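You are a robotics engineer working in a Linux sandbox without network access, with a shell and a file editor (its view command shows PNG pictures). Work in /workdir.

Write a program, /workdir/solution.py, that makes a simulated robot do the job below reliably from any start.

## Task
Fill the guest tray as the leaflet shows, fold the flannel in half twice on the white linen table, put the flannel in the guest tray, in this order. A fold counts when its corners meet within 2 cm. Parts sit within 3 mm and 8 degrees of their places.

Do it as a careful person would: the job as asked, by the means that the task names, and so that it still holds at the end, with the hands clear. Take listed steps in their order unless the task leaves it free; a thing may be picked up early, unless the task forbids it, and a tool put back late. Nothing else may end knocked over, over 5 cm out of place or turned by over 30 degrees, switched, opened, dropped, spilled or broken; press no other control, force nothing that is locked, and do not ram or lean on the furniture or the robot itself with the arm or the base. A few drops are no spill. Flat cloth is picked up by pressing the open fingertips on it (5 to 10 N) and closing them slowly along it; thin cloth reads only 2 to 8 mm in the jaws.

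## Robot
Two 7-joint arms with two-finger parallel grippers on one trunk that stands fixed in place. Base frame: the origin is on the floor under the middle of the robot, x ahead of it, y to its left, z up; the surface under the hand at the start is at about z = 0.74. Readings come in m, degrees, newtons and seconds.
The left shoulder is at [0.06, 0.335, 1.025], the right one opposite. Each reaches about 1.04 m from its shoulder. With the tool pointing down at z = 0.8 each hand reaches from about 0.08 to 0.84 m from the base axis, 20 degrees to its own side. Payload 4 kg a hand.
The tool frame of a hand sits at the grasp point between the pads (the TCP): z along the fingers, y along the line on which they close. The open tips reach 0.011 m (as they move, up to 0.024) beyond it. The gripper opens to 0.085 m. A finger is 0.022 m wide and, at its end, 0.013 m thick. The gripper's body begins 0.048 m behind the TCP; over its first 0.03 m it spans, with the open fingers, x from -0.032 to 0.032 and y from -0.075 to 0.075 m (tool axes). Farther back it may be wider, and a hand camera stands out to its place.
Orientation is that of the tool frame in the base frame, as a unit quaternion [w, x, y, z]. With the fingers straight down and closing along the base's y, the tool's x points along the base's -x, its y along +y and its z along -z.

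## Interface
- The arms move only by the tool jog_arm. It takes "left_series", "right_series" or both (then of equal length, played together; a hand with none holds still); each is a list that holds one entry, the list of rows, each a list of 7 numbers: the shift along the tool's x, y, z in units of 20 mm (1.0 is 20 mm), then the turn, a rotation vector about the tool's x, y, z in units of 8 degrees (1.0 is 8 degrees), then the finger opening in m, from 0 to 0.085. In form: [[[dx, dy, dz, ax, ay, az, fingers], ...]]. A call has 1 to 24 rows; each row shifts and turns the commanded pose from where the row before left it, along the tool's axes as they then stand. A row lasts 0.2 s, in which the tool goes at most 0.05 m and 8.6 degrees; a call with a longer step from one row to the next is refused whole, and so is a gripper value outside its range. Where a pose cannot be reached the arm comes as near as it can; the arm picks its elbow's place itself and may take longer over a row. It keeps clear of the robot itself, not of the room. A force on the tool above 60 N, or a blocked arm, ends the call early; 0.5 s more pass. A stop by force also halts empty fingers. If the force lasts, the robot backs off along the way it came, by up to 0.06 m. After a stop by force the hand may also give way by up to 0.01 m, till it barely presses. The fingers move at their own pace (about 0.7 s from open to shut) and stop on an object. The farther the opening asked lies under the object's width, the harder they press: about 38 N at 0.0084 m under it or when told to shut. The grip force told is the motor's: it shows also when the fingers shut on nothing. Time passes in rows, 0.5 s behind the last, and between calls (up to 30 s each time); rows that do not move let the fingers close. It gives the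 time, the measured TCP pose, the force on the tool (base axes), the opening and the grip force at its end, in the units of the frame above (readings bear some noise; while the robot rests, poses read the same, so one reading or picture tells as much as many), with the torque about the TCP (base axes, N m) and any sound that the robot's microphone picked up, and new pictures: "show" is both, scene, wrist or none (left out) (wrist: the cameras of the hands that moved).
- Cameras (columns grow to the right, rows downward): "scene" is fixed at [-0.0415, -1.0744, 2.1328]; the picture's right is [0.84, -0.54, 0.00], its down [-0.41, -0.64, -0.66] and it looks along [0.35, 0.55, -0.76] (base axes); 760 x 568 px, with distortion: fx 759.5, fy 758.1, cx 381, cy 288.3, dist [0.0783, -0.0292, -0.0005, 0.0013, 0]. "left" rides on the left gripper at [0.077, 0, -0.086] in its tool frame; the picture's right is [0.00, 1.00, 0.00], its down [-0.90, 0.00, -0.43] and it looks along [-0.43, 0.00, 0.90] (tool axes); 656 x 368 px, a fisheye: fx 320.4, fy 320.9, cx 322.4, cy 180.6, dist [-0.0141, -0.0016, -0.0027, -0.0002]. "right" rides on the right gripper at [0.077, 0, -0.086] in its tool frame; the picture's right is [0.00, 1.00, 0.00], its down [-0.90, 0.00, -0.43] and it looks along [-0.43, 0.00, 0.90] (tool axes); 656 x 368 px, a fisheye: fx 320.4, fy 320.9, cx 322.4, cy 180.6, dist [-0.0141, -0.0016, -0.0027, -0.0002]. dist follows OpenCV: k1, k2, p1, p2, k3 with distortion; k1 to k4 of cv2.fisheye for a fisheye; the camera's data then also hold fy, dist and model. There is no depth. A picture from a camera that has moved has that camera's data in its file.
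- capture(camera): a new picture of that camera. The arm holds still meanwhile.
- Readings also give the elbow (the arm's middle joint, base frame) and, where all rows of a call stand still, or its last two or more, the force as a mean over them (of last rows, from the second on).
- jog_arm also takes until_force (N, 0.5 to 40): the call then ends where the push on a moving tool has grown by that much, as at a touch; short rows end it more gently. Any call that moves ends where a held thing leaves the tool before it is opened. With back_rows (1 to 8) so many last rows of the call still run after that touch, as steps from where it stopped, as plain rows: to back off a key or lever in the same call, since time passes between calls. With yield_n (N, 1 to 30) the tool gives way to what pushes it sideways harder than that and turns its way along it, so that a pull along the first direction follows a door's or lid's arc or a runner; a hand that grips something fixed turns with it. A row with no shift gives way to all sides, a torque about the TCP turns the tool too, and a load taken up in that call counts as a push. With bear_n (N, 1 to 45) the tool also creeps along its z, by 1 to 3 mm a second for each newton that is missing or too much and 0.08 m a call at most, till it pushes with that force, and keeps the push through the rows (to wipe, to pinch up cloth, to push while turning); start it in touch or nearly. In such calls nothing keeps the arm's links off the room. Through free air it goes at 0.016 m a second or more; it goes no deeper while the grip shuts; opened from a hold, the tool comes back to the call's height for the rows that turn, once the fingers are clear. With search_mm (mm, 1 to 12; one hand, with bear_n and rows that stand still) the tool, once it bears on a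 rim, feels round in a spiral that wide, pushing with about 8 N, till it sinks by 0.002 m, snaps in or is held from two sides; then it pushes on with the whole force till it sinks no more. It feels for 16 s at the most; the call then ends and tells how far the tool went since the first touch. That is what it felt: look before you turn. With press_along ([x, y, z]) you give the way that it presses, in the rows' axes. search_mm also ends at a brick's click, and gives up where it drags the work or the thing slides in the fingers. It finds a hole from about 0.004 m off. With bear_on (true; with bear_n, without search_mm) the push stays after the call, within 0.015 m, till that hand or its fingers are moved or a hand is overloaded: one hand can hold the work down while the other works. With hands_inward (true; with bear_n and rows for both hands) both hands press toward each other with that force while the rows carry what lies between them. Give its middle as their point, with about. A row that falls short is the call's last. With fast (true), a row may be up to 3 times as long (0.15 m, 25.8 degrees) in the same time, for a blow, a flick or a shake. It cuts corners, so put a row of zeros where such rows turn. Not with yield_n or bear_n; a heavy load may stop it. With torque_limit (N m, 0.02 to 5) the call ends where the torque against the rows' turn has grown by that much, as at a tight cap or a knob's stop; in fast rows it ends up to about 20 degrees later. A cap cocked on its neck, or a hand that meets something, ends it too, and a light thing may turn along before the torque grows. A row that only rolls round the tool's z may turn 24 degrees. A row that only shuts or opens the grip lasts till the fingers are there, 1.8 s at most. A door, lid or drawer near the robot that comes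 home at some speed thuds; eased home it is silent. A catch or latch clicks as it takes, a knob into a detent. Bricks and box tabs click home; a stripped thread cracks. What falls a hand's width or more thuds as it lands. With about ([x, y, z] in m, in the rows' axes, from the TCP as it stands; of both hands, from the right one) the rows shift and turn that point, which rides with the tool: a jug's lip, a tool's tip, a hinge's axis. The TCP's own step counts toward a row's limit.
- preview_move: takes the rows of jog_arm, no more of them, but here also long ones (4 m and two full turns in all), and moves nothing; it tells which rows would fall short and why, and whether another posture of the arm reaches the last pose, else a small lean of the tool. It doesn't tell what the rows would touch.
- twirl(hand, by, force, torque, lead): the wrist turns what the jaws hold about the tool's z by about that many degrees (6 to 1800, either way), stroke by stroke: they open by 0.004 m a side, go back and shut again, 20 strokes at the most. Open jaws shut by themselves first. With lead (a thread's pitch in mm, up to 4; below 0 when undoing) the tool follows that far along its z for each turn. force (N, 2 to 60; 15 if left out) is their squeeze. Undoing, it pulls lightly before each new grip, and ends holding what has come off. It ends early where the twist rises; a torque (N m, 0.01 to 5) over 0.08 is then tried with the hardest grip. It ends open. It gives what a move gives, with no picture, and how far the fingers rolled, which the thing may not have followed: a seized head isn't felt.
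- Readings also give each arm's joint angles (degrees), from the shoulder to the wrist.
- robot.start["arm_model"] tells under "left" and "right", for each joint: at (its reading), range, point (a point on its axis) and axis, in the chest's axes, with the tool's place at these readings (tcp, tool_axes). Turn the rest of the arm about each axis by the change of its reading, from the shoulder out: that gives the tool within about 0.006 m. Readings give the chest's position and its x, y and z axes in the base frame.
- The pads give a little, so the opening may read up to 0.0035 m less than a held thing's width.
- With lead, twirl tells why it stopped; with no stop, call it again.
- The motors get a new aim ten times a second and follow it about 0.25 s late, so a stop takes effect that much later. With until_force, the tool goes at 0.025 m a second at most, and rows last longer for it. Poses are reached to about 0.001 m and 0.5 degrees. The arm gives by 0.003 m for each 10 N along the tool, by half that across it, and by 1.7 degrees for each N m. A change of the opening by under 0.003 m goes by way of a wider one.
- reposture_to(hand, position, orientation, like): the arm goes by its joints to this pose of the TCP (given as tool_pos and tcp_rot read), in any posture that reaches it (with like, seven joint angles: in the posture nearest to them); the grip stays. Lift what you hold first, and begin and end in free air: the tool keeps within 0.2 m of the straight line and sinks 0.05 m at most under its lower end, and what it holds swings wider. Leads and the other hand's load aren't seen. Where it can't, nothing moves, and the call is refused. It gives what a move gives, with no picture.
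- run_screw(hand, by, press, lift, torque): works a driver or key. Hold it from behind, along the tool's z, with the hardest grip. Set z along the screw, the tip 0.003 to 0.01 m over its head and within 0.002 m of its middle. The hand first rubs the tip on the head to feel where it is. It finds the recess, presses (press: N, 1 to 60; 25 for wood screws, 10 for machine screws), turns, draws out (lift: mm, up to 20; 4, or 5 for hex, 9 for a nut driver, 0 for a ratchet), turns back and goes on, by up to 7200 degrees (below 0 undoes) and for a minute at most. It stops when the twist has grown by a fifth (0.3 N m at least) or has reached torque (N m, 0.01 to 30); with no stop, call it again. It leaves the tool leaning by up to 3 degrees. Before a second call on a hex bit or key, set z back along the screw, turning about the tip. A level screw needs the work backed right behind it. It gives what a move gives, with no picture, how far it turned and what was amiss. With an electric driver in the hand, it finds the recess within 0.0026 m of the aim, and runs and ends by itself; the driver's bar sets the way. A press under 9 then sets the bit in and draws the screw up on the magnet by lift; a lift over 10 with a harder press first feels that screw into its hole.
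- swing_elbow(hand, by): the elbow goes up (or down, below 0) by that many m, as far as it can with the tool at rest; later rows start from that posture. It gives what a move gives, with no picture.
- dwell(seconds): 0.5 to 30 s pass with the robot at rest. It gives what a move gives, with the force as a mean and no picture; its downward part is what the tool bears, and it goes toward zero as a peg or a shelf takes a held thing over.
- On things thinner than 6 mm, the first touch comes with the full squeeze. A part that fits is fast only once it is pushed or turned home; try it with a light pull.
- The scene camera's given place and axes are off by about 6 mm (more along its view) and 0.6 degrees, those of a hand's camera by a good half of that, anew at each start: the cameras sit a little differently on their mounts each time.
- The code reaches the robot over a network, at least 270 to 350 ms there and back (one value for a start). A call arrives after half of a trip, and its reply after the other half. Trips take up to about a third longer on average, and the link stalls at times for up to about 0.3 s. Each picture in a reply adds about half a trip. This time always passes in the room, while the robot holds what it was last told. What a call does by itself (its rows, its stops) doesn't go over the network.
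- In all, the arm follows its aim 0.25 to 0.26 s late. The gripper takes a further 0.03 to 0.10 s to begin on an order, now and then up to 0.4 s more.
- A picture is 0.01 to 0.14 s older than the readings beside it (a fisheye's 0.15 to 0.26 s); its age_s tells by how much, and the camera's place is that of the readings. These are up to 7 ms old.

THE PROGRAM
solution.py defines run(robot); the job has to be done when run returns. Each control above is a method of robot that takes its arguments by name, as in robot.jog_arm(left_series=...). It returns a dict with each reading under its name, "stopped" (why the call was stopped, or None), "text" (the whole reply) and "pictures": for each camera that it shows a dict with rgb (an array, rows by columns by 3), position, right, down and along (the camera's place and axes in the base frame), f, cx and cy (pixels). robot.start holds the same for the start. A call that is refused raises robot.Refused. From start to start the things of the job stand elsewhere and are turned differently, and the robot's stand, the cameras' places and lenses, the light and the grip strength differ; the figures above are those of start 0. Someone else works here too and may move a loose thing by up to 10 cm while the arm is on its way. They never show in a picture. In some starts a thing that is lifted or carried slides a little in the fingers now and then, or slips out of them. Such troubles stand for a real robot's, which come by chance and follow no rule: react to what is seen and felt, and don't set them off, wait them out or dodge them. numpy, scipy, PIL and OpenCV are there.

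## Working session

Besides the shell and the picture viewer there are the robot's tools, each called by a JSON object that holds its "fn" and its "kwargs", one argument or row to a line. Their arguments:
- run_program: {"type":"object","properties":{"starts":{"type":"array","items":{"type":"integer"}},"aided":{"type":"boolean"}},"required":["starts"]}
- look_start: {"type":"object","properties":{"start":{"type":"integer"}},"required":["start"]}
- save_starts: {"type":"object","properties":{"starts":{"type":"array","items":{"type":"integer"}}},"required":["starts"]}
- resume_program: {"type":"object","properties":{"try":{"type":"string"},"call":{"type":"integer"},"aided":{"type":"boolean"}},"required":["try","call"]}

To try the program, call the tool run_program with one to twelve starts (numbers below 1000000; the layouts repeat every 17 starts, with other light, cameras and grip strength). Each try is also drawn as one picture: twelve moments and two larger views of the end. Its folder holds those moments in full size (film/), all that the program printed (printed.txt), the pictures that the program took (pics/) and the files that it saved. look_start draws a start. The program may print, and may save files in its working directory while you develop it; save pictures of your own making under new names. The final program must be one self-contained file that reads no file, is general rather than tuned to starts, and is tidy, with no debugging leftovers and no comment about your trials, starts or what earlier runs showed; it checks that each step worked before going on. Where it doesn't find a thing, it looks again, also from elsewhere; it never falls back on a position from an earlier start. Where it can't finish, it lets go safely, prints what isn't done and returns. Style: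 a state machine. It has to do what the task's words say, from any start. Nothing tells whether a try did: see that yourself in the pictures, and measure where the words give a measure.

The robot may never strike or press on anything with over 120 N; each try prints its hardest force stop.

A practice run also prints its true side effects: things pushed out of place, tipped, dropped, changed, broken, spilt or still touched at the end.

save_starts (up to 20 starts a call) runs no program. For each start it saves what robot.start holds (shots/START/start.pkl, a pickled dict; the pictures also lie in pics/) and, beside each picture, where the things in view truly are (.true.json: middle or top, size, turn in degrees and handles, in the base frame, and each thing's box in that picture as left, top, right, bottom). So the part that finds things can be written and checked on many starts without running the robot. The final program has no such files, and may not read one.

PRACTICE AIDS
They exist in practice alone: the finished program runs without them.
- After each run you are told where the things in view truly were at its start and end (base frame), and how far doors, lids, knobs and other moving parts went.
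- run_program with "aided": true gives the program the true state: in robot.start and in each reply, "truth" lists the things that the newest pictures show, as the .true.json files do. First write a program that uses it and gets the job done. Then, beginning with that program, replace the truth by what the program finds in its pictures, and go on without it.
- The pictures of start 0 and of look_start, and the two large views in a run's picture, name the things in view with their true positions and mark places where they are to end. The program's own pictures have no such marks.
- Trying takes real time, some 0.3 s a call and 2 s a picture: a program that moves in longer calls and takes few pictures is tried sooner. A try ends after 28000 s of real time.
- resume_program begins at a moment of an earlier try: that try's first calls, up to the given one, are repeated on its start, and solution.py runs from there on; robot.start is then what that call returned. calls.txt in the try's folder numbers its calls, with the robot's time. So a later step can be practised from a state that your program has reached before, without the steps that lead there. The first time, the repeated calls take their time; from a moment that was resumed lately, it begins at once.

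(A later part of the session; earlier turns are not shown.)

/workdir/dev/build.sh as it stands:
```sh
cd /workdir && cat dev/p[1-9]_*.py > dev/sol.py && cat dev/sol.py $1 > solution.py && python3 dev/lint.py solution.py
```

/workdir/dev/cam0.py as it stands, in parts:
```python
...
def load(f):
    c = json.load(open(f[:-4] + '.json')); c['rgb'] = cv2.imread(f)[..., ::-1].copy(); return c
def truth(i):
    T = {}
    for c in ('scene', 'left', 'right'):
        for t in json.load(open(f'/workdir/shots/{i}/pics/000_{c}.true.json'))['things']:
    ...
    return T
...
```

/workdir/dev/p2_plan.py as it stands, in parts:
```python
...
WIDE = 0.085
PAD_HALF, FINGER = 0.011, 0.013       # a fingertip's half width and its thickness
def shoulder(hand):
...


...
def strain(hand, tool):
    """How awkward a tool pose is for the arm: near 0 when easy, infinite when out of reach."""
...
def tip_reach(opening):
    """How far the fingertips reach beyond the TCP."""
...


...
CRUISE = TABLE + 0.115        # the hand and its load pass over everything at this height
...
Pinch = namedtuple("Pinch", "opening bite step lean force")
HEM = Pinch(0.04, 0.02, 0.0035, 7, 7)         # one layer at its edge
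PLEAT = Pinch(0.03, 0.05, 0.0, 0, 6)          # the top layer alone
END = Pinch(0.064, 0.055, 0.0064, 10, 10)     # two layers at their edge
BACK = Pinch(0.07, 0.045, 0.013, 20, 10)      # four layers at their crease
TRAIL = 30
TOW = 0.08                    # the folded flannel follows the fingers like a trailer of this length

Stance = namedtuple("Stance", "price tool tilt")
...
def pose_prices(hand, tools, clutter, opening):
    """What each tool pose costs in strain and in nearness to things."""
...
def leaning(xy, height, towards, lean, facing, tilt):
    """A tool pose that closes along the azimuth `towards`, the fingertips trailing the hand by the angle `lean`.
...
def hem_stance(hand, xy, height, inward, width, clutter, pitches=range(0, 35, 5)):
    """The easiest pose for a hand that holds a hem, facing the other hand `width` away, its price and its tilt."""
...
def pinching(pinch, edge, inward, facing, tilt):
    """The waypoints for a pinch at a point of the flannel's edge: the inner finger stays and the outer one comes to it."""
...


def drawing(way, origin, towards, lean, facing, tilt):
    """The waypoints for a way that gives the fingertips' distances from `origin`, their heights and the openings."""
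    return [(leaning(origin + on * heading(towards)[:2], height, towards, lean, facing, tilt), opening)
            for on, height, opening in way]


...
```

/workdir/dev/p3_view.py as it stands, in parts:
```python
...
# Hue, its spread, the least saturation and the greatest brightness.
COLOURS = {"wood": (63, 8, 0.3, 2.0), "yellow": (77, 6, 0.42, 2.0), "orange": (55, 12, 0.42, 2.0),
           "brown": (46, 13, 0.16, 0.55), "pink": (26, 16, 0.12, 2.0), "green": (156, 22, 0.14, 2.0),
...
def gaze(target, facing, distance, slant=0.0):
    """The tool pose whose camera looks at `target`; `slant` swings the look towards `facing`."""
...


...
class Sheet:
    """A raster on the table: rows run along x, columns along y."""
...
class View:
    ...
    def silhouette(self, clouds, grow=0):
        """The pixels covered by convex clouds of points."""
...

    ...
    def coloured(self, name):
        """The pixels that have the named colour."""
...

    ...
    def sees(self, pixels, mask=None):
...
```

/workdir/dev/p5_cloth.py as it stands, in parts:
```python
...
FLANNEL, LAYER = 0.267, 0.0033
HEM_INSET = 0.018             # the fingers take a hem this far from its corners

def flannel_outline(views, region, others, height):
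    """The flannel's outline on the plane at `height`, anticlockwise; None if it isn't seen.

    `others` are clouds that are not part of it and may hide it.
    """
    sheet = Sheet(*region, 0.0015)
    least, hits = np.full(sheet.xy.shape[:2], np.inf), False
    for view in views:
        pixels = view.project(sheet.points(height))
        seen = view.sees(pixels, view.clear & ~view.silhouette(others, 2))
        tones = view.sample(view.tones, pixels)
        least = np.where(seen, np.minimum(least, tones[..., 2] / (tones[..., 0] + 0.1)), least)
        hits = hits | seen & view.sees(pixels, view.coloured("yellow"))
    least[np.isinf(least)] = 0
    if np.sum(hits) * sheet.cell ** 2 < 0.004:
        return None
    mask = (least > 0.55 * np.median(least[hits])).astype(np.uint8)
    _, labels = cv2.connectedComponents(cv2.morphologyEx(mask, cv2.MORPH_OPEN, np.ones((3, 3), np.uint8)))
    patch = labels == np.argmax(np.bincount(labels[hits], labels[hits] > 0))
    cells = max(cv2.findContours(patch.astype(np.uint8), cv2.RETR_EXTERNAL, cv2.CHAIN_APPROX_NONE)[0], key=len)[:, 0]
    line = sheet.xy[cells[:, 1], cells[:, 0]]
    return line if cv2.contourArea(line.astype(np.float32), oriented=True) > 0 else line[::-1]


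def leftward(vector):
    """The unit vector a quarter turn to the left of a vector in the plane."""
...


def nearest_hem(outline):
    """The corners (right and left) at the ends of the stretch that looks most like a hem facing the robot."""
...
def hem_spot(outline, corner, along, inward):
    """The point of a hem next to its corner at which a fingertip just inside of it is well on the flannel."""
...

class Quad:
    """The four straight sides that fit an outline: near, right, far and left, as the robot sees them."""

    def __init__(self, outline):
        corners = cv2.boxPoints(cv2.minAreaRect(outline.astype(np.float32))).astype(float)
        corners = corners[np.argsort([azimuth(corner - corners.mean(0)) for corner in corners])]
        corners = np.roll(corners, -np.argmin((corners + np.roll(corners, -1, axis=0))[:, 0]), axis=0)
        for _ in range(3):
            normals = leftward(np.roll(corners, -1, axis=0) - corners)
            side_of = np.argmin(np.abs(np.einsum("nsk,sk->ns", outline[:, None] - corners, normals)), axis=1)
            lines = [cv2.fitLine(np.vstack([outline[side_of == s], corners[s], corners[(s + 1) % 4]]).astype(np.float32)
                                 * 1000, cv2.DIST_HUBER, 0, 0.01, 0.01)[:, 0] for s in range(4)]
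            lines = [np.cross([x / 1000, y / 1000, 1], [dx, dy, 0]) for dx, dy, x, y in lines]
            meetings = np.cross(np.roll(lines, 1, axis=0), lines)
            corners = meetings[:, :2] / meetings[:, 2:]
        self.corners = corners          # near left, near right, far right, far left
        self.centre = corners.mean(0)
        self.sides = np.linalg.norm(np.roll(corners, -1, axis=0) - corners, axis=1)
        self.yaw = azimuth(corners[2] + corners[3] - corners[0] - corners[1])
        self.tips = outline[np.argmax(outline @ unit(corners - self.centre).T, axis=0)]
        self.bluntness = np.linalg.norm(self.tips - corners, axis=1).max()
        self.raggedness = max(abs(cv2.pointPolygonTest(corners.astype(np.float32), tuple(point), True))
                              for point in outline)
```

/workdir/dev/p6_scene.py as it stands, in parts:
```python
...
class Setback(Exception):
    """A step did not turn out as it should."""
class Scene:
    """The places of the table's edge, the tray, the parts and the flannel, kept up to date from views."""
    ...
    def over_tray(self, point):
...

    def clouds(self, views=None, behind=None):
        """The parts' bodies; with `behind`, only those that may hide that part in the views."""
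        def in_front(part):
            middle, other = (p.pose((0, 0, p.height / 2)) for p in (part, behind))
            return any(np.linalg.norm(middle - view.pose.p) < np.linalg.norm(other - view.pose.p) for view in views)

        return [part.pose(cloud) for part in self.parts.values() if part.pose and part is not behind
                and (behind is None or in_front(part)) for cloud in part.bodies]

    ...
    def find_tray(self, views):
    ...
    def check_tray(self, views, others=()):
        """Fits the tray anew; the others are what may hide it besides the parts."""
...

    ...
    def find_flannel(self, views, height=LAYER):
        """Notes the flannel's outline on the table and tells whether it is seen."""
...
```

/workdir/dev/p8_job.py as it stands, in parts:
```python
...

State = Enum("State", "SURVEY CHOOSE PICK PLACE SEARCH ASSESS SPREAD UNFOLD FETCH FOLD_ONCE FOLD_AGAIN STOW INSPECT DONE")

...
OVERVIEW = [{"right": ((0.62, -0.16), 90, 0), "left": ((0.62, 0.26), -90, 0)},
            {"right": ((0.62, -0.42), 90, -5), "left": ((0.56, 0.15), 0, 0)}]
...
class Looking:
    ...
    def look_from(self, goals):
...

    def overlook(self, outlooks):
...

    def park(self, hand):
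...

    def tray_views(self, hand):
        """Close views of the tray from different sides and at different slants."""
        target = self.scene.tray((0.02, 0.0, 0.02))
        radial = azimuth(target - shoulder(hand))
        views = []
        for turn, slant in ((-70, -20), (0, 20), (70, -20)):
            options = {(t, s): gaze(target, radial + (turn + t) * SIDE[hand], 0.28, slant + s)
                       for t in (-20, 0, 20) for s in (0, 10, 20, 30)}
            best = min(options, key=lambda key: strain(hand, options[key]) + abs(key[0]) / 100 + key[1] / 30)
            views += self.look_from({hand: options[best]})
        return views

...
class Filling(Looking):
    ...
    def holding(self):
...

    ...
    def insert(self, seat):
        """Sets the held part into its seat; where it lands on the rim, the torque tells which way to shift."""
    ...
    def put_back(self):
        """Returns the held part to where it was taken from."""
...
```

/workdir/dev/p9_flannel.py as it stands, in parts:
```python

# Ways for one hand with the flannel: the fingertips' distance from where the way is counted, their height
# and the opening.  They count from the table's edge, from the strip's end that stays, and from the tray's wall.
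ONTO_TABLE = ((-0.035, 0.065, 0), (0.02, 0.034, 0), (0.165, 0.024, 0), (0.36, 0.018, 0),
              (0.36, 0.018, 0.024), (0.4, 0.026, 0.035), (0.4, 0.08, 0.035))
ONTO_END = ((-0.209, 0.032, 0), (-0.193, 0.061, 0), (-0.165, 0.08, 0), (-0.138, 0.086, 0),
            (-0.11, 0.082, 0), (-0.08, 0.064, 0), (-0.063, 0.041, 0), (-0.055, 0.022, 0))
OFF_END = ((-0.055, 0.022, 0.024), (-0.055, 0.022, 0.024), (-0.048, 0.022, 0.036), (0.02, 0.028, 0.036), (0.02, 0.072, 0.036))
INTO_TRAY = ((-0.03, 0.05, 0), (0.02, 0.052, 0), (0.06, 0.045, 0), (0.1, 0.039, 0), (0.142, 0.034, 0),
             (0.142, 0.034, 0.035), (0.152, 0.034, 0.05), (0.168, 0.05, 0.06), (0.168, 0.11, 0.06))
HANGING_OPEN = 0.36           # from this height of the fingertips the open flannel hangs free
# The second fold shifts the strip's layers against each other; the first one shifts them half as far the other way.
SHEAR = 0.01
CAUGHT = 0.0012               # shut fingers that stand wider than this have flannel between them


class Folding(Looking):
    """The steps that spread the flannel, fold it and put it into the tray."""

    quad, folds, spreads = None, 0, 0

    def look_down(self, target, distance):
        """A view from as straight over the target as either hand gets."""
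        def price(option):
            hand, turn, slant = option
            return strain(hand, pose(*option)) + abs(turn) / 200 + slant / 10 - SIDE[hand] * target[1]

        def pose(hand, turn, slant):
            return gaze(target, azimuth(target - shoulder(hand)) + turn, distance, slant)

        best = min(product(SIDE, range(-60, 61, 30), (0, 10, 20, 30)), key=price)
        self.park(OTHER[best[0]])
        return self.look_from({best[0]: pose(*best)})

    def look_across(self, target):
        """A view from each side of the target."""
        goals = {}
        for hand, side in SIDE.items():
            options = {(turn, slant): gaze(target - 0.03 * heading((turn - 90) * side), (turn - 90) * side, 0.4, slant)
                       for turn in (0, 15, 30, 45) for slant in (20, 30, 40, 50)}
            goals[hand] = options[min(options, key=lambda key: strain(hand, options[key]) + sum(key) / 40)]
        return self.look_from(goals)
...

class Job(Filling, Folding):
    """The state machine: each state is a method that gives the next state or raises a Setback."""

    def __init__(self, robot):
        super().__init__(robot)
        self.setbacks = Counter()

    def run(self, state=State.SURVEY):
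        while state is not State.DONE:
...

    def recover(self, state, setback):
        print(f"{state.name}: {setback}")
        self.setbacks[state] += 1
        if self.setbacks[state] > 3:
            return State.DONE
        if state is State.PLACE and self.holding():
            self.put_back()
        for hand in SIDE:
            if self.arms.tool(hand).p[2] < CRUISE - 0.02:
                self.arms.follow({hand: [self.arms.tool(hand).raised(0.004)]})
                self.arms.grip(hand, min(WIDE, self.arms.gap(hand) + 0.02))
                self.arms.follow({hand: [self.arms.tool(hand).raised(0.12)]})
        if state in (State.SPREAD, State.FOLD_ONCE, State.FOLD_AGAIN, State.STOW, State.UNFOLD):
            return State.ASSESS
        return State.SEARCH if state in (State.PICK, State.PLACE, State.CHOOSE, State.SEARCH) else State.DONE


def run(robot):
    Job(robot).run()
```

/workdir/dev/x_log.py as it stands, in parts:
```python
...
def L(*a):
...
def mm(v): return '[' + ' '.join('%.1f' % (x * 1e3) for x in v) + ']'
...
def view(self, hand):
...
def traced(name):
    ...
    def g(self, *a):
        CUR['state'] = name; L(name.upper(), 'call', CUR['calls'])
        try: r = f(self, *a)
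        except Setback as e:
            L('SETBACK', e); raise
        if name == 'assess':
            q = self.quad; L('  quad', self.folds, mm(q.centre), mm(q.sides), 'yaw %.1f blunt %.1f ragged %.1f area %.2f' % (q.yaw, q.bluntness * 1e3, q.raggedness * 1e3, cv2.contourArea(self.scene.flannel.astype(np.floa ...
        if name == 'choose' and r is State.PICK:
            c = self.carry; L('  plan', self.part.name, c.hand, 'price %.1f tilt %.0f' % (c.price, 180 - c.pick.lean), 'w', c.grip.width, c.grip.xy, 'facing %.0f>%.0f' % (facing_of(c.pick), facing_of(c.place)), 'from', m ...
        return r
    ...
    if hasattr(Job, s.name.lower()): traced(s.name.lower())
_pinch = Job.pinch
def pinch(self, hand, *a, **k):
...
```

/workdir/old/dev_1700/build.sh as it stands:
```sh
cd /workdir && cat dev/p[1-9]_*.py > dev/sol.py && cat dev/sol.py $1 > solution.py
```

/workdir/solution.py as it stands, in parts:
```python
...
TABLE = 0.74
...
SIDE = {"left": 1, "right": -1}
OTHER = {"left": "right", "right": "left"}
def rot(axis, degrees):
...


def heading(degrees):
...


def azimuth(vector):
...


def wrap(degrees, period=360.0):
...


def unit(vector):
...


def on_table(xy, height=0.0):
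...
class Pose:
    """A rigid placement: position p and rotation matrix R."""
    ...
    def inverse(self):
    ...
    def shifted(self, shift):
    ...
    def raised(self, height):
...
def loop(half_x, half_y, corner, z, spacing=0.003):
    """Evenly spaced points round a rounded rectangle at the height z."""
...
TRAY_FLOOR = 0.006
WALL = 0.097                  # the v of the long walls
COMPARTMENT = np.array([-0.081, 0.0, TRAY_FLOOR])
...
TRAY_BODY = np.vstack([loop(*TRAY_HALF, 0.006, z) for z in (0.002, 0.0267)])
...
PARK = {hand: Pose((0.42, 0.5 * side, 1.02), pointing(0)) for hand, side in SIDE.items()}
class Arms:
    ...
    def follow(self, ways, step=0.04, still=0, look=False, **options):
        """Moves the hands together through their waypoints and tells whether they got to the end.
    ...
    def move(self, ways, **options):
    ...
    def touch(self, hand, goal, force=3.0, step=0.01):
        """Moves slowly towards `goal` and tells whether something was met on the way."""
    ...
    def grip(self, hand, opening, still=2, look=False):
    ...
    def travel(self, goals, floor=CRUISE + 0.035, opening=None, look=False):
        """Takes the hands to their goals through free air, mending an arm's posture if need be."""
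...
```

```bash
cd /workdir; cp -r dev old/dev_2000; python3 - <<'E'
p='dev/p9_flannel.py'; s=open(p).read()
tail=s[s.index('class Job('):]
new='''

# Ways for one hand with the flannel: the fingertips' distance from where the way is counted, their height
# and the opening.  They count from the strip's end that stays, and from the middle of the tray's compartment.
ONTO_END = ((-0.205, 0.032, 0), (-0.188, 0.061, 0), (-0.16, 0.08, 0), (-0.133, 0.086, 0),
            (-0.104, 0.082, 0), (-0.074, 0.064, 0), (-0.056, 0.041, 0), (-0.048, 0.022, 0))
OFF_END = ((-0.048, 0.022, 0.024), (-0.048, 0.022, 0.024), (-0.041, 0.022, 0.036), (0.027, 0.028, 0.036), (0.027, 0.072, 0.036))
OVER_WALL = ((-0.19, 0.026, 0), (-0.17, 0.042, 0), (-0.14, 0.054, 0), (-0.08, 0.054, 0))
INTO_TRAY = ((-0.04, 0.046, 0), (0.0, 0.039, 0), (0.046, 0.034, 0),
             (0.046, 0.034, 0.035), (0.056, 0.034, 0.05), (0.072, 0.05, 0.06), (0.072, 0.11, 0.06))
RUN_UP = 0.162                # the crease lies this far from the compartment's middle when it is taken up
HANGING = 0.36                # from this height of the fingertips the flannel hangs free
CAUGHT = 0.0012               # shut fingers that stand wider than this have flannel between them
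# The second fold shifts the strip's layers against each other.  To share that out, the first fold lays its hem
# SHEAR away from the tray and OVERLAP beyond the other hem, and the second lays its end SKEW nearer to the robot.
SHEAR, OVERLAP, SKEW = 0.013, 0.001, 0.002


class Folding(Looking):
    """The steps that spread the flannel, fold it and put it into the tray."""

    quad, folds, spreads, holders, hanging = None, 0, 0, (), False

    def look_across(self, target):
        """A view from each side of the target, as far as the hands get there."""
        goals = {}
        for hand, side in SIDE.items():
            options = {(turn, slant): gaze(target - 0.03 * heading((turn - 90) * side), (turn - 90) * side, 0.4, slant)
                       for turn in (0, 15, 30, 45) for slant in (20, 30, 40, 50)}
            best = options[min(options, key=lambda key: strain(hand, options[key]) + sum(key) / 40)]
            goals[hand] = best if np.isfinite(strain(hand, best)) else PARK[hand]
        return self.look_from(goals)

    def see_flannel(self):
        """Looks at the flannel, again if it lay off the middle of the pictures, and all over if it is gone."""
        scene, height = self.scene, LAYER * (2 if self.folds else 1)
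        for _ in range(4):
            if scene.flannel is not None:
                target = on_table(scene.flannel.mean(0))
                views = self.look_down(target, 0.28) if self.folds == 2 else self.look_across(target)
                if scene.find_flannel(views, height + TRAY_FLOOR * scene.over_tray(target)):
                    if np.linalg.norm(scene.flannel.mean(0) - target[:2]) < (0.025 if self.folds == 2 else 0.05):
                        return
                    continue
            if not any(scene.find_flannel(self.overlook(outlooks), height) for outlooks in OVERVIEW):
                break
        raise Setback("the flannel is not in sight")

    def assess(self):
        """Picks the step that the flannel's shape and place call for."""
        self.see_flannel()
        self.quad = Quad(self.scene.flannel)
        if self.quad.shows(0):
            self.folds = 0
            return State.FOLD_ONCE
        if not self.quad.shows(self.folds):
            return State.UNFOLD if self.folds else State.SPREAD
        if self.folds == 1:
            return State.FOLD_AGAIN
        if self.scene.in_compartment(self.scene.flannel):
            return State.INSPECT
        return State.STOW if self.lined_up() else State.SLIDE

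    # Taking and carrying a hem -----------------------------------------------

    def press_on(self, hand, first):
        """Lowers the fingertips onto the flannel, as in the pose `first`, and tells by how much they stand over that."""
        self.arms.touch(hand, first.raised(TABLE - 0.02 - first((0, 0, tip_reach(0.0)))[2]), 2.5)
        return self.arms.tool(hand).p[2] - first.p[2]

    def rub(self, hand, way, force, **options):
        """Goes along a way with the fingertips pressed on the flannel."""
        height, tool = self.press_on(hand, way[0][0]), self.arms.tool(hand)
        self.arms.move({hand: [(tool, way[0][1])] + [(pose.raised(height), opening) for pose, opening in way]},
                       bear_n=force, press_along=(-tool.R[2]).tolist(), **options)

    def approach(self, ways):
        """Brings the hands over the starts of their ways."""
        if len(ways) == 1:
            self.park(OTHER[next(iter(ways))])
        self.arms.travel({hand: way[0][0].raised(0.07) for hand, way in ways.items()}, opening=min(ways.items())[1][0][1])
        self.arms.move({hand: [way[0][0].raised(0.04)] for hand, way in ways.items()})

    def pinch(self, ways, force):
        """Presses each hand's open fingertips on the flannel and closes them slowly along its way."""
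        self.approach(ways)
        self.holders = tuple(ways)
        for hand, way in ways.items():
            self.rub(hand, way, force, still=3)
            if self.arms.gap(hand) < CAUGHT:
                raise Setback("the fingers did not catch the flannel")

    def plan_hem(self, corners, pinch):
        """The price, the hands' ways and the azimuth into the flannel for taking a hem by its corners."""
        across, clutter = unit(corners["left"] - corners["right"]), self.scene.clutter()
        ahead = -leftward(across)
        spots = {hand: hem_spot(self.scene.flannel, corner, -SIDE[hand] * across, ahead) for hand, corner in corners.items()}
        width, price, ways = np.linalg.norm(spots["left"] - spots["right"]), 0.0, {}
        for hand, spot in spots.items():
            stance = hem_stance(hand, spot + (pinch.bite - pinch.opening / 2) * ahead, 0.0, azimuth(ahead), width, clutter, [0])
            ways[hand] = pinching(pinch, spot, azimuth(ahead), -90 * SIDE[hand], stance.tilt)
            price += stance.price
        return price, ways, azimuth(ahead)

    def fingertips(self, hand):
        return self.arms.tool(hand)((0, 0, tip_reach(0.0)))

    def held_hem(self):
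        """The middle and the width of what is held."""
        first, last = (self.fingertips(self.holders[index])[:2] for index in (0, -1))
        return (first + last) / 2, np.linalg.norm(first - last)

    def carry_hem(self, way, width, inward=0.0, **options):
        """Moves the held hem along waypoints: its middle, its height and perhaps the opening."""
        clutter, across = self.scene.clutter(), heading(inward + 90)[:2] * width / 2
        self.arms.move({hand: [(hem_stance(hand, middle + SIDE[hand] * across, height, inward, width or np.inf, clutter).tool,
                                *(opening or [0.0])) for middle, height, *opening in way]
                        for hand in self.holders}, **options)

    def drop_hem(self, middle, width, inward=0.0):
        """Opens the fingers a little and lets them go on, so that the hem rolls out flat."""
        ahead = heading(inward)[:2]
        self.carry_hem([(middle, 0.016, 0.016)], width, inward, still=1)
        self.carry_hem([(middle + on * ahead, height, 0.03) for on, height in ((0.007, 0.016), (0.045, 0.022), (0.045, 0.066))],
                       width, inward, step=0.01)

    def let_go(self):
        """Opens the hands that are at the flannel; if it hangs from them, it is first brought back onto the table."""
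        arms = self.arms
        self.holders = tuple(hand for hand in self.holders if arms.gap(hand) > CAUGHT and not arms.opening[hand])
        for hand in set(SIDE) - set(self.holders):
            self.withdraw(hand)
        if self.hanging and self.holders:
            try:
                self.draw_over_edge()
            except Setback:
                shift = on_table((self.scene.edge + 0.3, 0), 0.1) - self.fingertips(self.holders[0])
                arms.follow({hand: [arms.tool(hand).shifted(shift * [1, 0, 1])] for hand in self.holders})
        for hand in self.holders:
            self.withdraw(hand)
        self.holders, self.hanging = (), False

    # Spreading ---------------------------------------------------------------

    def work_site(self):
        """The y at which to spread the flannel: beside the tray, where the hands get to most easily."""
        scene, clutter, width = self.scene, self.scene.clutter(), FLANNEL - 2 * HEM_INSET
        tray = scene.tray(TRAY_BODY)
        beside = tray[tray[:, 0] < scene.edge + 0.38, 1]

        def price(y):
            start = np.array([scene.edge + 0.25, y - np.sign(y) * FLANNEL / 2])
            return (sum(hem_stance(hand, (scene.edge + x, y + side * width / 2), 0.015, 0, width, clutter).price
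                        for hand, side in SIDE.items() for x in (0.05, 0.2, 0.34))
                    + 2 * self.plan_fold(start, start + [0, np.sign(y) * FLANNEL])[0])

        return min((limit + side * (FLANNEL / 2 + gap) for limit, side in ((beside.max(), 1), (beside.min(), -1))
                    for gap in (0.05, 0.07, 0.09, 0.11)), key=price)

    def lift_hem(self, inward):
        middle, width = self.held_hem()
        self.folds = 0
        self.carry_hem([(middle, 0.03), (middle - [0.02, 0], 0.1)], width, inward, step=0.02)
        self.hanging = True

    def draw_over_edge(self):
        """Hangs the flannel in front of the table, stretches its hem if both hands hold it, and draws it over the edge."""
        arms, edge = self.arms, self.scene.edge
        middle, width = self.held_hem()
        high, low = np.array([edge + 0.03, middle[1]]), np.array([edge - 0.035, self.work_site()])
        self.scene.flannel = np.array([low + [0.2, 0]])
        rising = max(0.22, self.fingertips(self.holders[0])[2] - TABLE)
        self.carry_hem([((middle + high) / 2, rising), (high, HANGING), (low + [0.03, 0], HANGING), (low, 0.3)], width, step=0.03)
        if width:
            wide = FLANNEL - 2 * HEM_INSET + 0.006
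            arms.follow({hand: [arms.tool(hand).shifted((0, side * (wide - width) / 2, 0))] for hand, side in SIDE.items()},
                        step=0.003, until_force=2)
            if min(map(arms.gap, SIDE)) < CAUGHT:
                raise Setback("the hem has left the fingers")
            width = self.held_hem()[1] - 0.006
        end = low + [0.335 if width else 0.39, 0]
        self.carry_hem([(low, 0.065), (low + [0.055, 0], 0.034), (low + [0.2, 0], 0.024), (end, 0.016)], width, step=0.025)
        self.hanging = False
        self.drop_hem(end, width)

    def spread(self):
        """Lays the flannel out flat, by the side that looks most like a hem."""
        doubled = self.spreads and cv2.contourArea(self.scene.flannel.astype(np.float32)) < 0.75 * FLANNEL ** 2
        pinch = PLEAT if doubled else HEM
        price, ways, inward = self.plan_hem(nearest_hem(self.scene.flannel), pinch)
        if not np.isfinite(price):
            return State.UNFOLD
        self.pinch(ways, pinch.force)
        self.lift_hem(inward)
        self.draw_over_edge()
        self.spreads += 1
        return State.ASSESS

    def unfold(self):
        """Takes the top layer near its far corner with one hand, so that the flannel falls open, and lays it out."""
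        far = sorted(self.quad.corners[2:], key=lambda corner: -abs(corner[1] - self.scene.tray.p[1]))
        pinch = PLEATS[self.setbacks[State.UNFOLD] % len(PLEATS)]
        spot = within(self.scene.flannel, far[0] + 0.04 * unit(far[1] - far[0]), 0.015 + pinch.opening / 2 + FINGER)
        stances = {hand: hem_stance(hand, spot, 0.0, 0, np.inf, self.scene.clutter(), [0]) for hand in SIDE}
        hand = min(SIDE, key=lambda hand: stances[hand].price + stances[hand].tilt / 10)
        edge = spot - [pinch.bite - pinch.opening / 2, 0]
        self.pinch({hand: pinching(pinch, edge, 0, -90 * SIDE[hand], stances[hand].tilt)}, pinch.force)
        self.lift_hem(0)
        self.draw_over_edge()
        self.spreads = 1
        return State.ASSESS

    # Folding -----------------------------------------------------------------

    def fold_once(self):
        """Lays the near hem onto the far one."""
        near_left, near_right, far_right, far_left = self.quad.corners
        price, ways, _ = self.plan_hem({"left": near_left, "right": near_right}, HEM)
        if not np.isfinite(price) or abs(self.quad.centre[1] - self.work_site()) > 0.06 or abs(self.quad.yaw) > 15:
            return State.SPREAD
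        self.pinch(ways, HEM.force)
        ahead = leftward(far_right - far_left)
        outward = leftward(ahead) * np.sign(self.quad.centre[1] - self.scene.tray.p[1])
        near, far = (near_left + near_right) / 2, (far_left + far_right) / 2 + SHEAR * outward + OVERLAP * ahead
        width, inward = self.held_hem()[1], azimuth(ahead)
        self.carry_hem([(near + share * (far - near), height) for share, height in
                        ((0.114, 0.034), (0.26, 0.074), (0.49, 0.089), (0.74, 0.074), (0.88, 0.039))], width, inward, step=0.02)
        self.carry_hem([(far, 0.016)], width, inward, step=0.01)
        self.folds = 1
        self.drop_hem(far, width, inward)
        return State.ASSESS

    def strip_ends(self):
        """The middles of the outline's side next to the tray and of the opposite one."""
        corners = self.quad.corners
        return sorted((corners[[0, 3]].mean(0), corners[[1, 2]].mean(0)), key=lambda end: abs(end[1] - self.scene.tray.p[1]))

    def plan_fold(self, start, end):
        """The price, hand and ways for laying the strip's end at `start` onto that at `end`."""
        clutter, towards, options = self.scene.clutter(), azimuth(end - start), []
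        for hand, tilt in product(SIDE, (0, 15)):
            ways = [pinching(END, start, towards, away(towards), tilt)]
            ways += [drawing(way, end - [SKEW, 0], towards, away(towards), tilt) for way in (ONTO_END, OFF_END)]
            options.append((tilt / 15 + way_price(hand, ways[0], clutter) + way_price(hand, ways[2], clutter), hand, ways))
        return min(options, key=first_of)

    def fold_again(self):
        """Lays the strip's end that is next to the tray onto its other end."""
        start, end = self.strip_ends()
        _, hand, (pinch, over, off) = self.plan_fold(start, end)
        self.pinch({hand: pinch}, END.force)
        self.arms.move({hand: over}, step=0.02)
        self.scene.flannel, self.folds = np.array([end + (start - end) / 4]), 2
        self.arms.move({hand: off}, step=0.01)
        return State.ASSESS

    # Putting it into the tray ------------------------------------------------

    def across_tray(self):
        """The azimuth that leads from the flannel's side square into the tray."""
        return self.scene.tray.yaw - 90 * np.sign(self.scene.tray.inverse()(on_table(self.quad.centre))[1])

    def lined_up(self):
        """Whether the folded flannel lies so that a straight tow takes it into the compartment."""
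        crease, ends = self.strip_ends()
        way = self.scene.tray(COMPARTMENT)[:2] - crease
        return (abs(np.linalg.norm(way) - RUN_UP) < 0.012 and abs(wrap(azimuth(way) - azimuth(crease - ends))) < 7
                and abs(wrap(azimuth(way) - self.across_tray())) < 20)

    def plan_stow(self, crease, towards):
        """The price, hand and ways for taking the flannel by its crease, which faces `towards`, and towing it in."""
        middle, clutter, options = self.scene.tray(COMPARTMENT)[:2], self.scene.clutter(), []
        entry = azimuth(middle - crease)
        for hand, tilt in product(SIDE, (0, 10)):
            pinch = pinching(BACK, crease, towards + 180, away(towards + 180), tilt)
            over = [(pose.raised(FLANNEL / 4 * heading(tilt)[1]), 0.0) for pose, _ in drawing(OVER_WALL, middle, entry, away(entry), tilt, 0)]
            price = tilt / 10 + way_price(hand, pinch, clutter) + max(strain(hand, pose) for pose, _ in over)
            for lean in (0, -10, -20, -30):
                into = drawing(INTO_TRAY, middle, entry, away(entry), tilt, lean)
                options.append((price - lean / 20 + way_price(hand, into, clutter), hand, (pinch, over, into)))
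        return min(options, key=first_of)

    def berth(self):
        """Where the folded flannel's middle is to be slid, and the azimuth that its crease is to face."""
        scene, (crease, ends) = self.scene, self.strip_ends()
        middle, length = scene.tray(COMPARTMENT)[:2], np.linalg.norm(crease - ends)
        if scene.in_compartment([self.quad.centre]):
            return middle, azimuth(crease - ends) + wrap(scene.tray.yaw - azimuth(crease - ends), 90)

        def place(turn):
            return middle - (RUN_UP + length / 2) * heading(self.across_tray() + turn)[:2], self.across_tray() + turn

        def price(turn):
            centre, towards = place(turn)
            return (abs(turn) / 5 + max(0.0, scene.edge + 0.115 - centre[0]) / 0.005
                    + self.plan_stow(centre + length / 2 * heading(towards)[:2], towards)[0])

        return place(min(range(-15, 16, 5), key=price))

    def slide(self):
        """Presses on the folded flannel and slides it in front of the compartment or, once in there, to its middle."""
        self.see_tray()
        (crease, ends), clutter, goal = self.strip_ends(), self.scene.clutter(), self.berth()
        ways = {(hand, tilt): [(leaning(xy, 0.0, towards, 0, away(goal[1]), tilt), 0.06)
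                               for xy, towards in ((self.quad.centre, azimuth(crease - ends)), goal)]
                for hand, tilt in product(SIDE, (0, 10, 20))}
        hand, tilt = min(ways, key=lambda key: key[1] / 10 + way_price(key[0], ways[key], clutter))
        self.approach({hand: ways[hand, tilt]})
        self.rub(hand, ways[hand, tilt], 4, step=0.01, still=2)
        self.scene.flannel = np.array([goal[0]])
        self.arms.move({hand: [self.arms.tool(hand).raised(0.06)]})
        return State.ASSESS

    def stow(self):
        """Takes the folded flannel by its crease and tows it over the tray's wall into the compartment."""
        arms, (crease, ends) = self.arms, self.strip_ends()
        _, hand, (pinch, over, into) = self.plan_stow(crease, azimuth(crease - ends))
        self.pinch({hand: pinch}, BACK.force)
        if not arms.follow({hand: over}, step=0.012, until_force=2):
            arms.move({hand: [arms.tool(hand).raised(0.025), over[-1][0].raised(0.025)]}, step=0.012)
        self.scene.flannel = np.array([self.scene.tray(COMPARTMENT)[:2]])
        arms.move({hand: into}, step=0.012)
        return State.ASSESS

    def inspect(self):
        for hand in SIDE:
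            self.park(hand)
        return State.DONE


'''
tail=tail[:tail.index('    def recover')]+'''    def recover(self, state, setback):
        print(f"{state.name}: {setback}")
        self.setbacks[state] += 1
        if state is State.PLACE and self.holding():
            self.put_back()
        self.let_go()
        if self.setbacks[state] > 4:
            return State.DONE
        if state in (State.PICK, State.PLACE, State.CHOOSE, State.SEARCH):
            return State.SEARCH
        return State.SURVEY if state is State.SURVEY else State.ASSESS


def run(robot):
    Job(robot).run()
'''
open(p,'w').write(new+tail)

p='dev/p2_plan.py'; s=open(p).read()
a=s.index('def drawing('); s=s[:a]+'''def away(towards):
    """The facing (90 or -90) at which a hand that works across the table has its camera away from the robot."""
    return -90 if heading(towards)[1] > 0 else 90


def drawing(way, origin, towards, facing, tilt, lean=0):
    """The waypoints for a way that gives the fingertips' distances from `origin`, their heights and the openings."""
    return [(leaning(origin + on * heading(towards)[:2], height, towards, lean, facing, tilt), opening)
            for on, height, opening in way]


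def way_price(hand, way, clutter):
    """The price of the worst among a way's first, middle and last waypoints."""
    return max(pose_prices(hand, [tool], clutter, opening)[0] for tool, opening in (way[0], way[len(way) // 2], way[-1]))
'''
s=s.replace("TRAIL = 30\nTOW = 0.08                    # the folded flannel follows the fingers like a trailer of this length\n","PLEATS = [PLEAT, Pinch(0.04, 0.06, 0.0, 0, 8), Pinch(0.05, 0.07, 0.0, 0, 9)]\n")
open(p,'w').write(s)

p='dev/p3_view.py'; s=open(p).read()
s=s.replace('"wood": (63, 8, 0.3, 2.0), "yellow": (77, 6, 0.42, 2.0)','"wood": (61, 6.5, 0.3, 2.0), "yellow": (76, 8.5, 0.42, 2.0)')
open(p,'w').write(s)

p='dev/p5_cloth.py'; s=open(p).read()
s=s.replace("seen = view.sees(pixels, view.clear & ~view.silhouette(others, 2))","seen = view.sees(pixels, view.clear & (view.coloured(\"yellow\") | ~view.silhouette(others, 2)))")
s=s.replace('''class Quad:''','''def within(outline, point, margin):
    """The place nearest to `point` that lies `margin` inside the outline, or as deep in it as any."""
    places = Sheet(outline.min(0), outline.max(0), 0.005).xy.reshape(-1, 2)
    depths = np.array([cv2.pointPolygonTest(outline.astype(np.float32), tuple(place), True) for place in places])
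    places = places[depths >= min(margin, depths.max())]
    return places[np.argmin(np.linalg.norm(places - point, axis=1))]


class Quad:''')
s=s.replace('''        self.tips = outline[np.argmax(outline @ unit(corners - self.centre).T, axis=0)]
        self.bluntness = np.linalg.norm(self.tips - corners, axis=1).max()
''','')
s+='''
    def shows(self, folds):
        """Whether this is the outline of the flannel lying flat with so many neat folds."""
        sides, play, raggedness = OUTLINES[folds]
        return bool(np.all(np.abs(self.sides - sides) < play) and self.raggedness < raggedness)
'''
s=s.replace('''HEM_INSET = 0.018''','''# The outline after each number of folds: its near, right, far and left side, their play, and how ragged it may be.
OUTLINES = [((0.263, 0.263, 0.263, 0.263), 0.011, 0.012), ((0.266, 0.13, 0.269, 0.13), (0.014, 0.009, 0.014, 0.009), 0.012),
            ((0.139, 0.138, 0.148, 0.138), 0.016, 0.017)]
HEM_INSET = 0.018''')
open(p,'w').write(s)

p='dev/p6_scene.py'; s=open(p).read()
s=s.replace('''    def clouds(self''','''    def in_compartment(self, places):
        """Whether all the places lie within the walls of the flannel's compartment."""
        local = self.tray.inverse()([on_table(xy) for xy in places]) - COMPARTMENT
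        return bool(np.all(np.abs(local[:, :2]) < WALL))

    def clouds(self''')
open(p,'w').write(s)

p='dev/p8_job.py'; s=open(p).read()
s=s.replace("UNFOLD FETCH FOLD_ONCE FOLD_AGAIN STOW","UNFOLD FOLD_ONCE FOLD_AGAIN SLIDE STOW")
s=s.replace('''    def tray_views(self, hand):''','''    def withdraw(self, hand):
        """Opens a hand that is down among the things and takes it straight up."""
        arms = self.arms
        if arms.tool(hand).p[2] < CRUISE:
            arms.follow({hand: [arms.tool(hand).raised(0.004)]})
            arms.grip(hand, min(WIDE, arms.gap(hand) + 0.02))
            arms.follow({hand: [arms.tool(hand).raised(0.12)]})

    def look_down(self, target, distance):
        """A view from as straight over the target as either hand gets."""
        def price(option):
            hand, turn, slant = option
            return strain(hand, pose(*option)) + abs(turn) / 200 + slant / 10 - SIDE[hand] * target[1]

        def pose(hand, turn, slant):
            return gaze(target, azimuth(target - shoulder(hand)) + turn, distance, slant)

        best = min(product(SIDE, range(-60, 61, 30), (0, 10, 20, 30)), key=price)
        self.park(OTHER[best[0]])
        return self.look_from({best[0]: pose(*best)})

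    def see_tray(self):
        """Makes sure of the tray's place."""
        scene = self.scene
        views = self.look_down(scene.tray.p, 0.36)
        try:
            scene.check_tray(views)
        except Setback:
            scene.find_tray(views + self.overlook(OVERVIEW[0]))
            scene.check_tray(self.look_down(scene.tray.p, 0.36))

    def tray_views(self, hand):''')
open(p,'w').write(s)

p='dev/x_log.py'; s=open(p).read()
s=s.replace("'yaw %.1f blunt %.1f ragged %.1f area %.2f' % (q.yaw, q.bluntness * 1e3,","'yaw %.1f blunt 0 ragged %.1f area %.2f' % (q.yaw,")
s=s.replace('''        if name == 'choose' and''','''        if name == 'assess' and self.folds == 2:
            inside = self.scene.over_tray(on_table(q.centre)); REC[-1]['target'] = on_table(q.centre, .012 + .006 * inside); REC[-1]['state'] = 'tray' if inside else r.name.lower()
        if name == 'choose' and''')
a=s.index('_pinch = Job.pinch'); b=s.index('def run(robot)')
s=s[:a]+'''_rub = Job.rub
def rub(self, hand, *a, **k):
    try: _rub(self, hand, *a, **k)
    finally: L('  pinch', hand, 'gap %.1f' % (self.arms.gap(hand) * 1e3), 'tip', mm(self.arms.tool(hand)((0, 0, .024))))
Job.rub = rub
'''+s[b:]
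open(p,'w').write(s)
E
sh dev/build.sh; python3 dev/lint.py solution.py u
cat > tmp/t31.py <<'E'
import sys; sys.path.insert(0,'dev')
from data import *
for i in range(17):
    e=truth(i)["white linen table_top"]["top"][0]-.35-.009
    T=pickle.load(open('/workdir/tmp/calib.pkl','rb'))[i]; T=Pose(T[0],T[1])
    j=Job.__new__(Job); S=j.scene=Scene(); S.edge=e; S.tray=T; C=None
    for p in S.parts.values(): p.pose=T*Pose(p.seat,rot('z',90))
    y=j.work_site(); out=[]; sg=np.sign(y)
    end=np.array([e+.25,y-sg*.133]); pf,hf,w=j.plan_fold(end,end+[0,sg*.267])
    sq=loop(.0665,.072,.002,0,.0015)+[e+.255,y+sg*.075,0]; j.quad=Quad(sq[:,:2])
    t0=time.time(); c,tw=j.berth(); t1=time.time()-t0; turn=wrap(tw-j.across_tray())
    sq=loop(.072,.0665,.002,0,.0015)@rot('z',tw).T+[*c,0]; j.quad=Quad(sq[:,:2]); cr,en=j.strip_ends()
    price,hand,(pick,over,into)=j.plan_stow(cr,azimuth(cr-en))
    print(i,'e %.3f site %.2f (%.1fs)'%(e,y,t1),'fold2 %s %.1f'%(hf[0],pf),'berth',c.round(3),'turn %.0f'%turn,j.lined_up(),hand,'%.1f'%price,'tilt %.0f end lean %.0f'%(180-over[0][0].lean,180-into[0][0].lean),[round(strain(h,leaning(c,0,tw,0,away(tw),t)),1) for h in (hand,) for t in (0,10,20)])
E
python3 tmp/t31.py
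```

```text
unused survey; unused search; unused choose; unused assess; unused unfold; unused fold_once; unused fold_again; unused slide; unused stow; unused inspect; 0 e 0.326 site 0.28 (1.1s) fold2 l 0.0 berth [0.455 0.156] turn 0 True right 1.1 tilt 0 end lean 0 [0.0, 0.0, 0.0]
1 e 0.376 site -0.18 (1.3s) fold2 r 0.0 berth [ 0.561 -0.117] turn 0 True left 1.2 tilt 0 end lean 0 [0.0, 0.0, 0.1]
2 e 0.326 site -0.30 (0.9s) fold2 r 0.0 berth [ 0.625 -0.24 ] turn 0 True right 1.7 tilt 0 end lean 10 [0.0, 0.0, 0.0]
3 e 0.326 site -0.32 (1.2s) fold2 r 0.0 berth [ 0.45  -0.184] turn 5 True left 1.4 tilt 0 end lean 0 [0.0, 0.0, 0.0]
4 e 0.426 site 0.19 (0.9s) fold2 l 0.0 berth [0.589 0.096] turn 0 True right 1.1 tilt 0 end lean 0 [0.0, 0.0, 0.0]
5 e 0.376 site 0.24 (0.7s) fold2 l 0.0 berth [0.75 0.12] turn 0 True left 3.9 tilt 10 end lean 31 [1.5, 0.0, 0.0]
6 e 0.376 site -0.34 (0.9s) fold2 r 0.0 berth [ 0.612 -0.233] turn 0 True right 2.3 tilt 0 end lean 20 [0.0, 0.0, 0.0]
7 e 0.326 site -0.19 (1.0s) fold2 r 0.0 berth [ 0.487 -0.138] turn 0 True left 1.2 tilt 0 end lean 0 [0.0, 0.0, 0.1]
8 e 0.326 site 0.20 (1.0s) fold2 l 0.0 berth [0.454 0.074] turn 0 True right 1.1 tilt 0 end lean 0 [0.0, 0.0, 0.0]
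9 e 0.326 site -0.25 (1.0s) fold2 r 0.0 berth [ 0.448 -0.123] turn 10 True left 1.5 tilt 0 end lean 0 [0.0, 0.0, 0.0]
10 e 0.376 site 0.25 (1.0s) fold2 l 0.0 berth [0.523 0.194] turn 0 True right 1.2 tilt 0 end lean 0 [0.1, 0.0, 0.0]
11 e 0.376 site 0.19 (0.8s) fold2 l 0.0 berth [0.702 0.101] turn 0 True right 2.6 tilt 10 end lean 10 [inf, inf, 0.0]
12 e 0.326 site 0.26 (1.0s) fold2 l 0.0 berth [0.54  0.184] turn 0 True left 1.2 tilt 0 end lean 0 [0.0, 0.0, 0.2]
13 e 0.326 site -0.26 (1.0s) fold2 r 0.0 berth [ 0.538 -0.204] turn 0 True right 1.2 tilt 0 end lean 0 [0.0, 0.0, 0.4]
14 e 0.326 site 0.25 (1.0s) fold2 l 0.0 berth [0.507 0.2  ] turn 0 True right 1.2 tilt 0 end lean 0 [0.0, 0.0, 0.1]
15 e 0.426 site -0.20 (1.0s) fold2 r 0.0 berth [ 0.608 -0.12 ] turn 0 True left 1.2 tilt 0 end lean 0 [0.5, 0.0, 0.0]
16 e 0.326 site -0.20 (1.0s) fold2 r 0.0 berth [ 0.454 -0.103] turn 10 True left 1.6 tilt 0 end lean 0 [0.0, 0.0, 0.1]
```

```bash
cd /workdir; python3 - <<'E'
p='dev/p9_flannel.py'; s=open(p).read()
s=s.replace('''            price = tilt / 10 + way_price(hand, pinch, clutter) + max(strain(hand, pose) for pose, _ in over)
''','''            price = (tilt / 10 + SIDE[hand] * heading(entry)[1] / 4 + way_price(hand, pinch, clutter)
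                     + max(strain(hand, pose) for pose, _ in over))
''')
s=s.replace('''        if len(ways) == 1:
            self.park(OTHER[next(iter(ways))])
        self.arms.travel({hand: way[0][0].raised(0.07) for hand, way in ways.items()}, opening=min(ways.items())[1][0][1])
''','''        for idle in SIDE.keys() - ways.keys():
            self.park(idle)
        opening = max(way[0][1] for way in ways.values())
        self.arms.travel({hand: way[0][0].raised(0.07) for hand, way in ways.items()}, opening=opening)
''')
open(p,'w').write(s)
E
sh dev/build.sh "dev/x_log.py"
```

```text
(no output)
```

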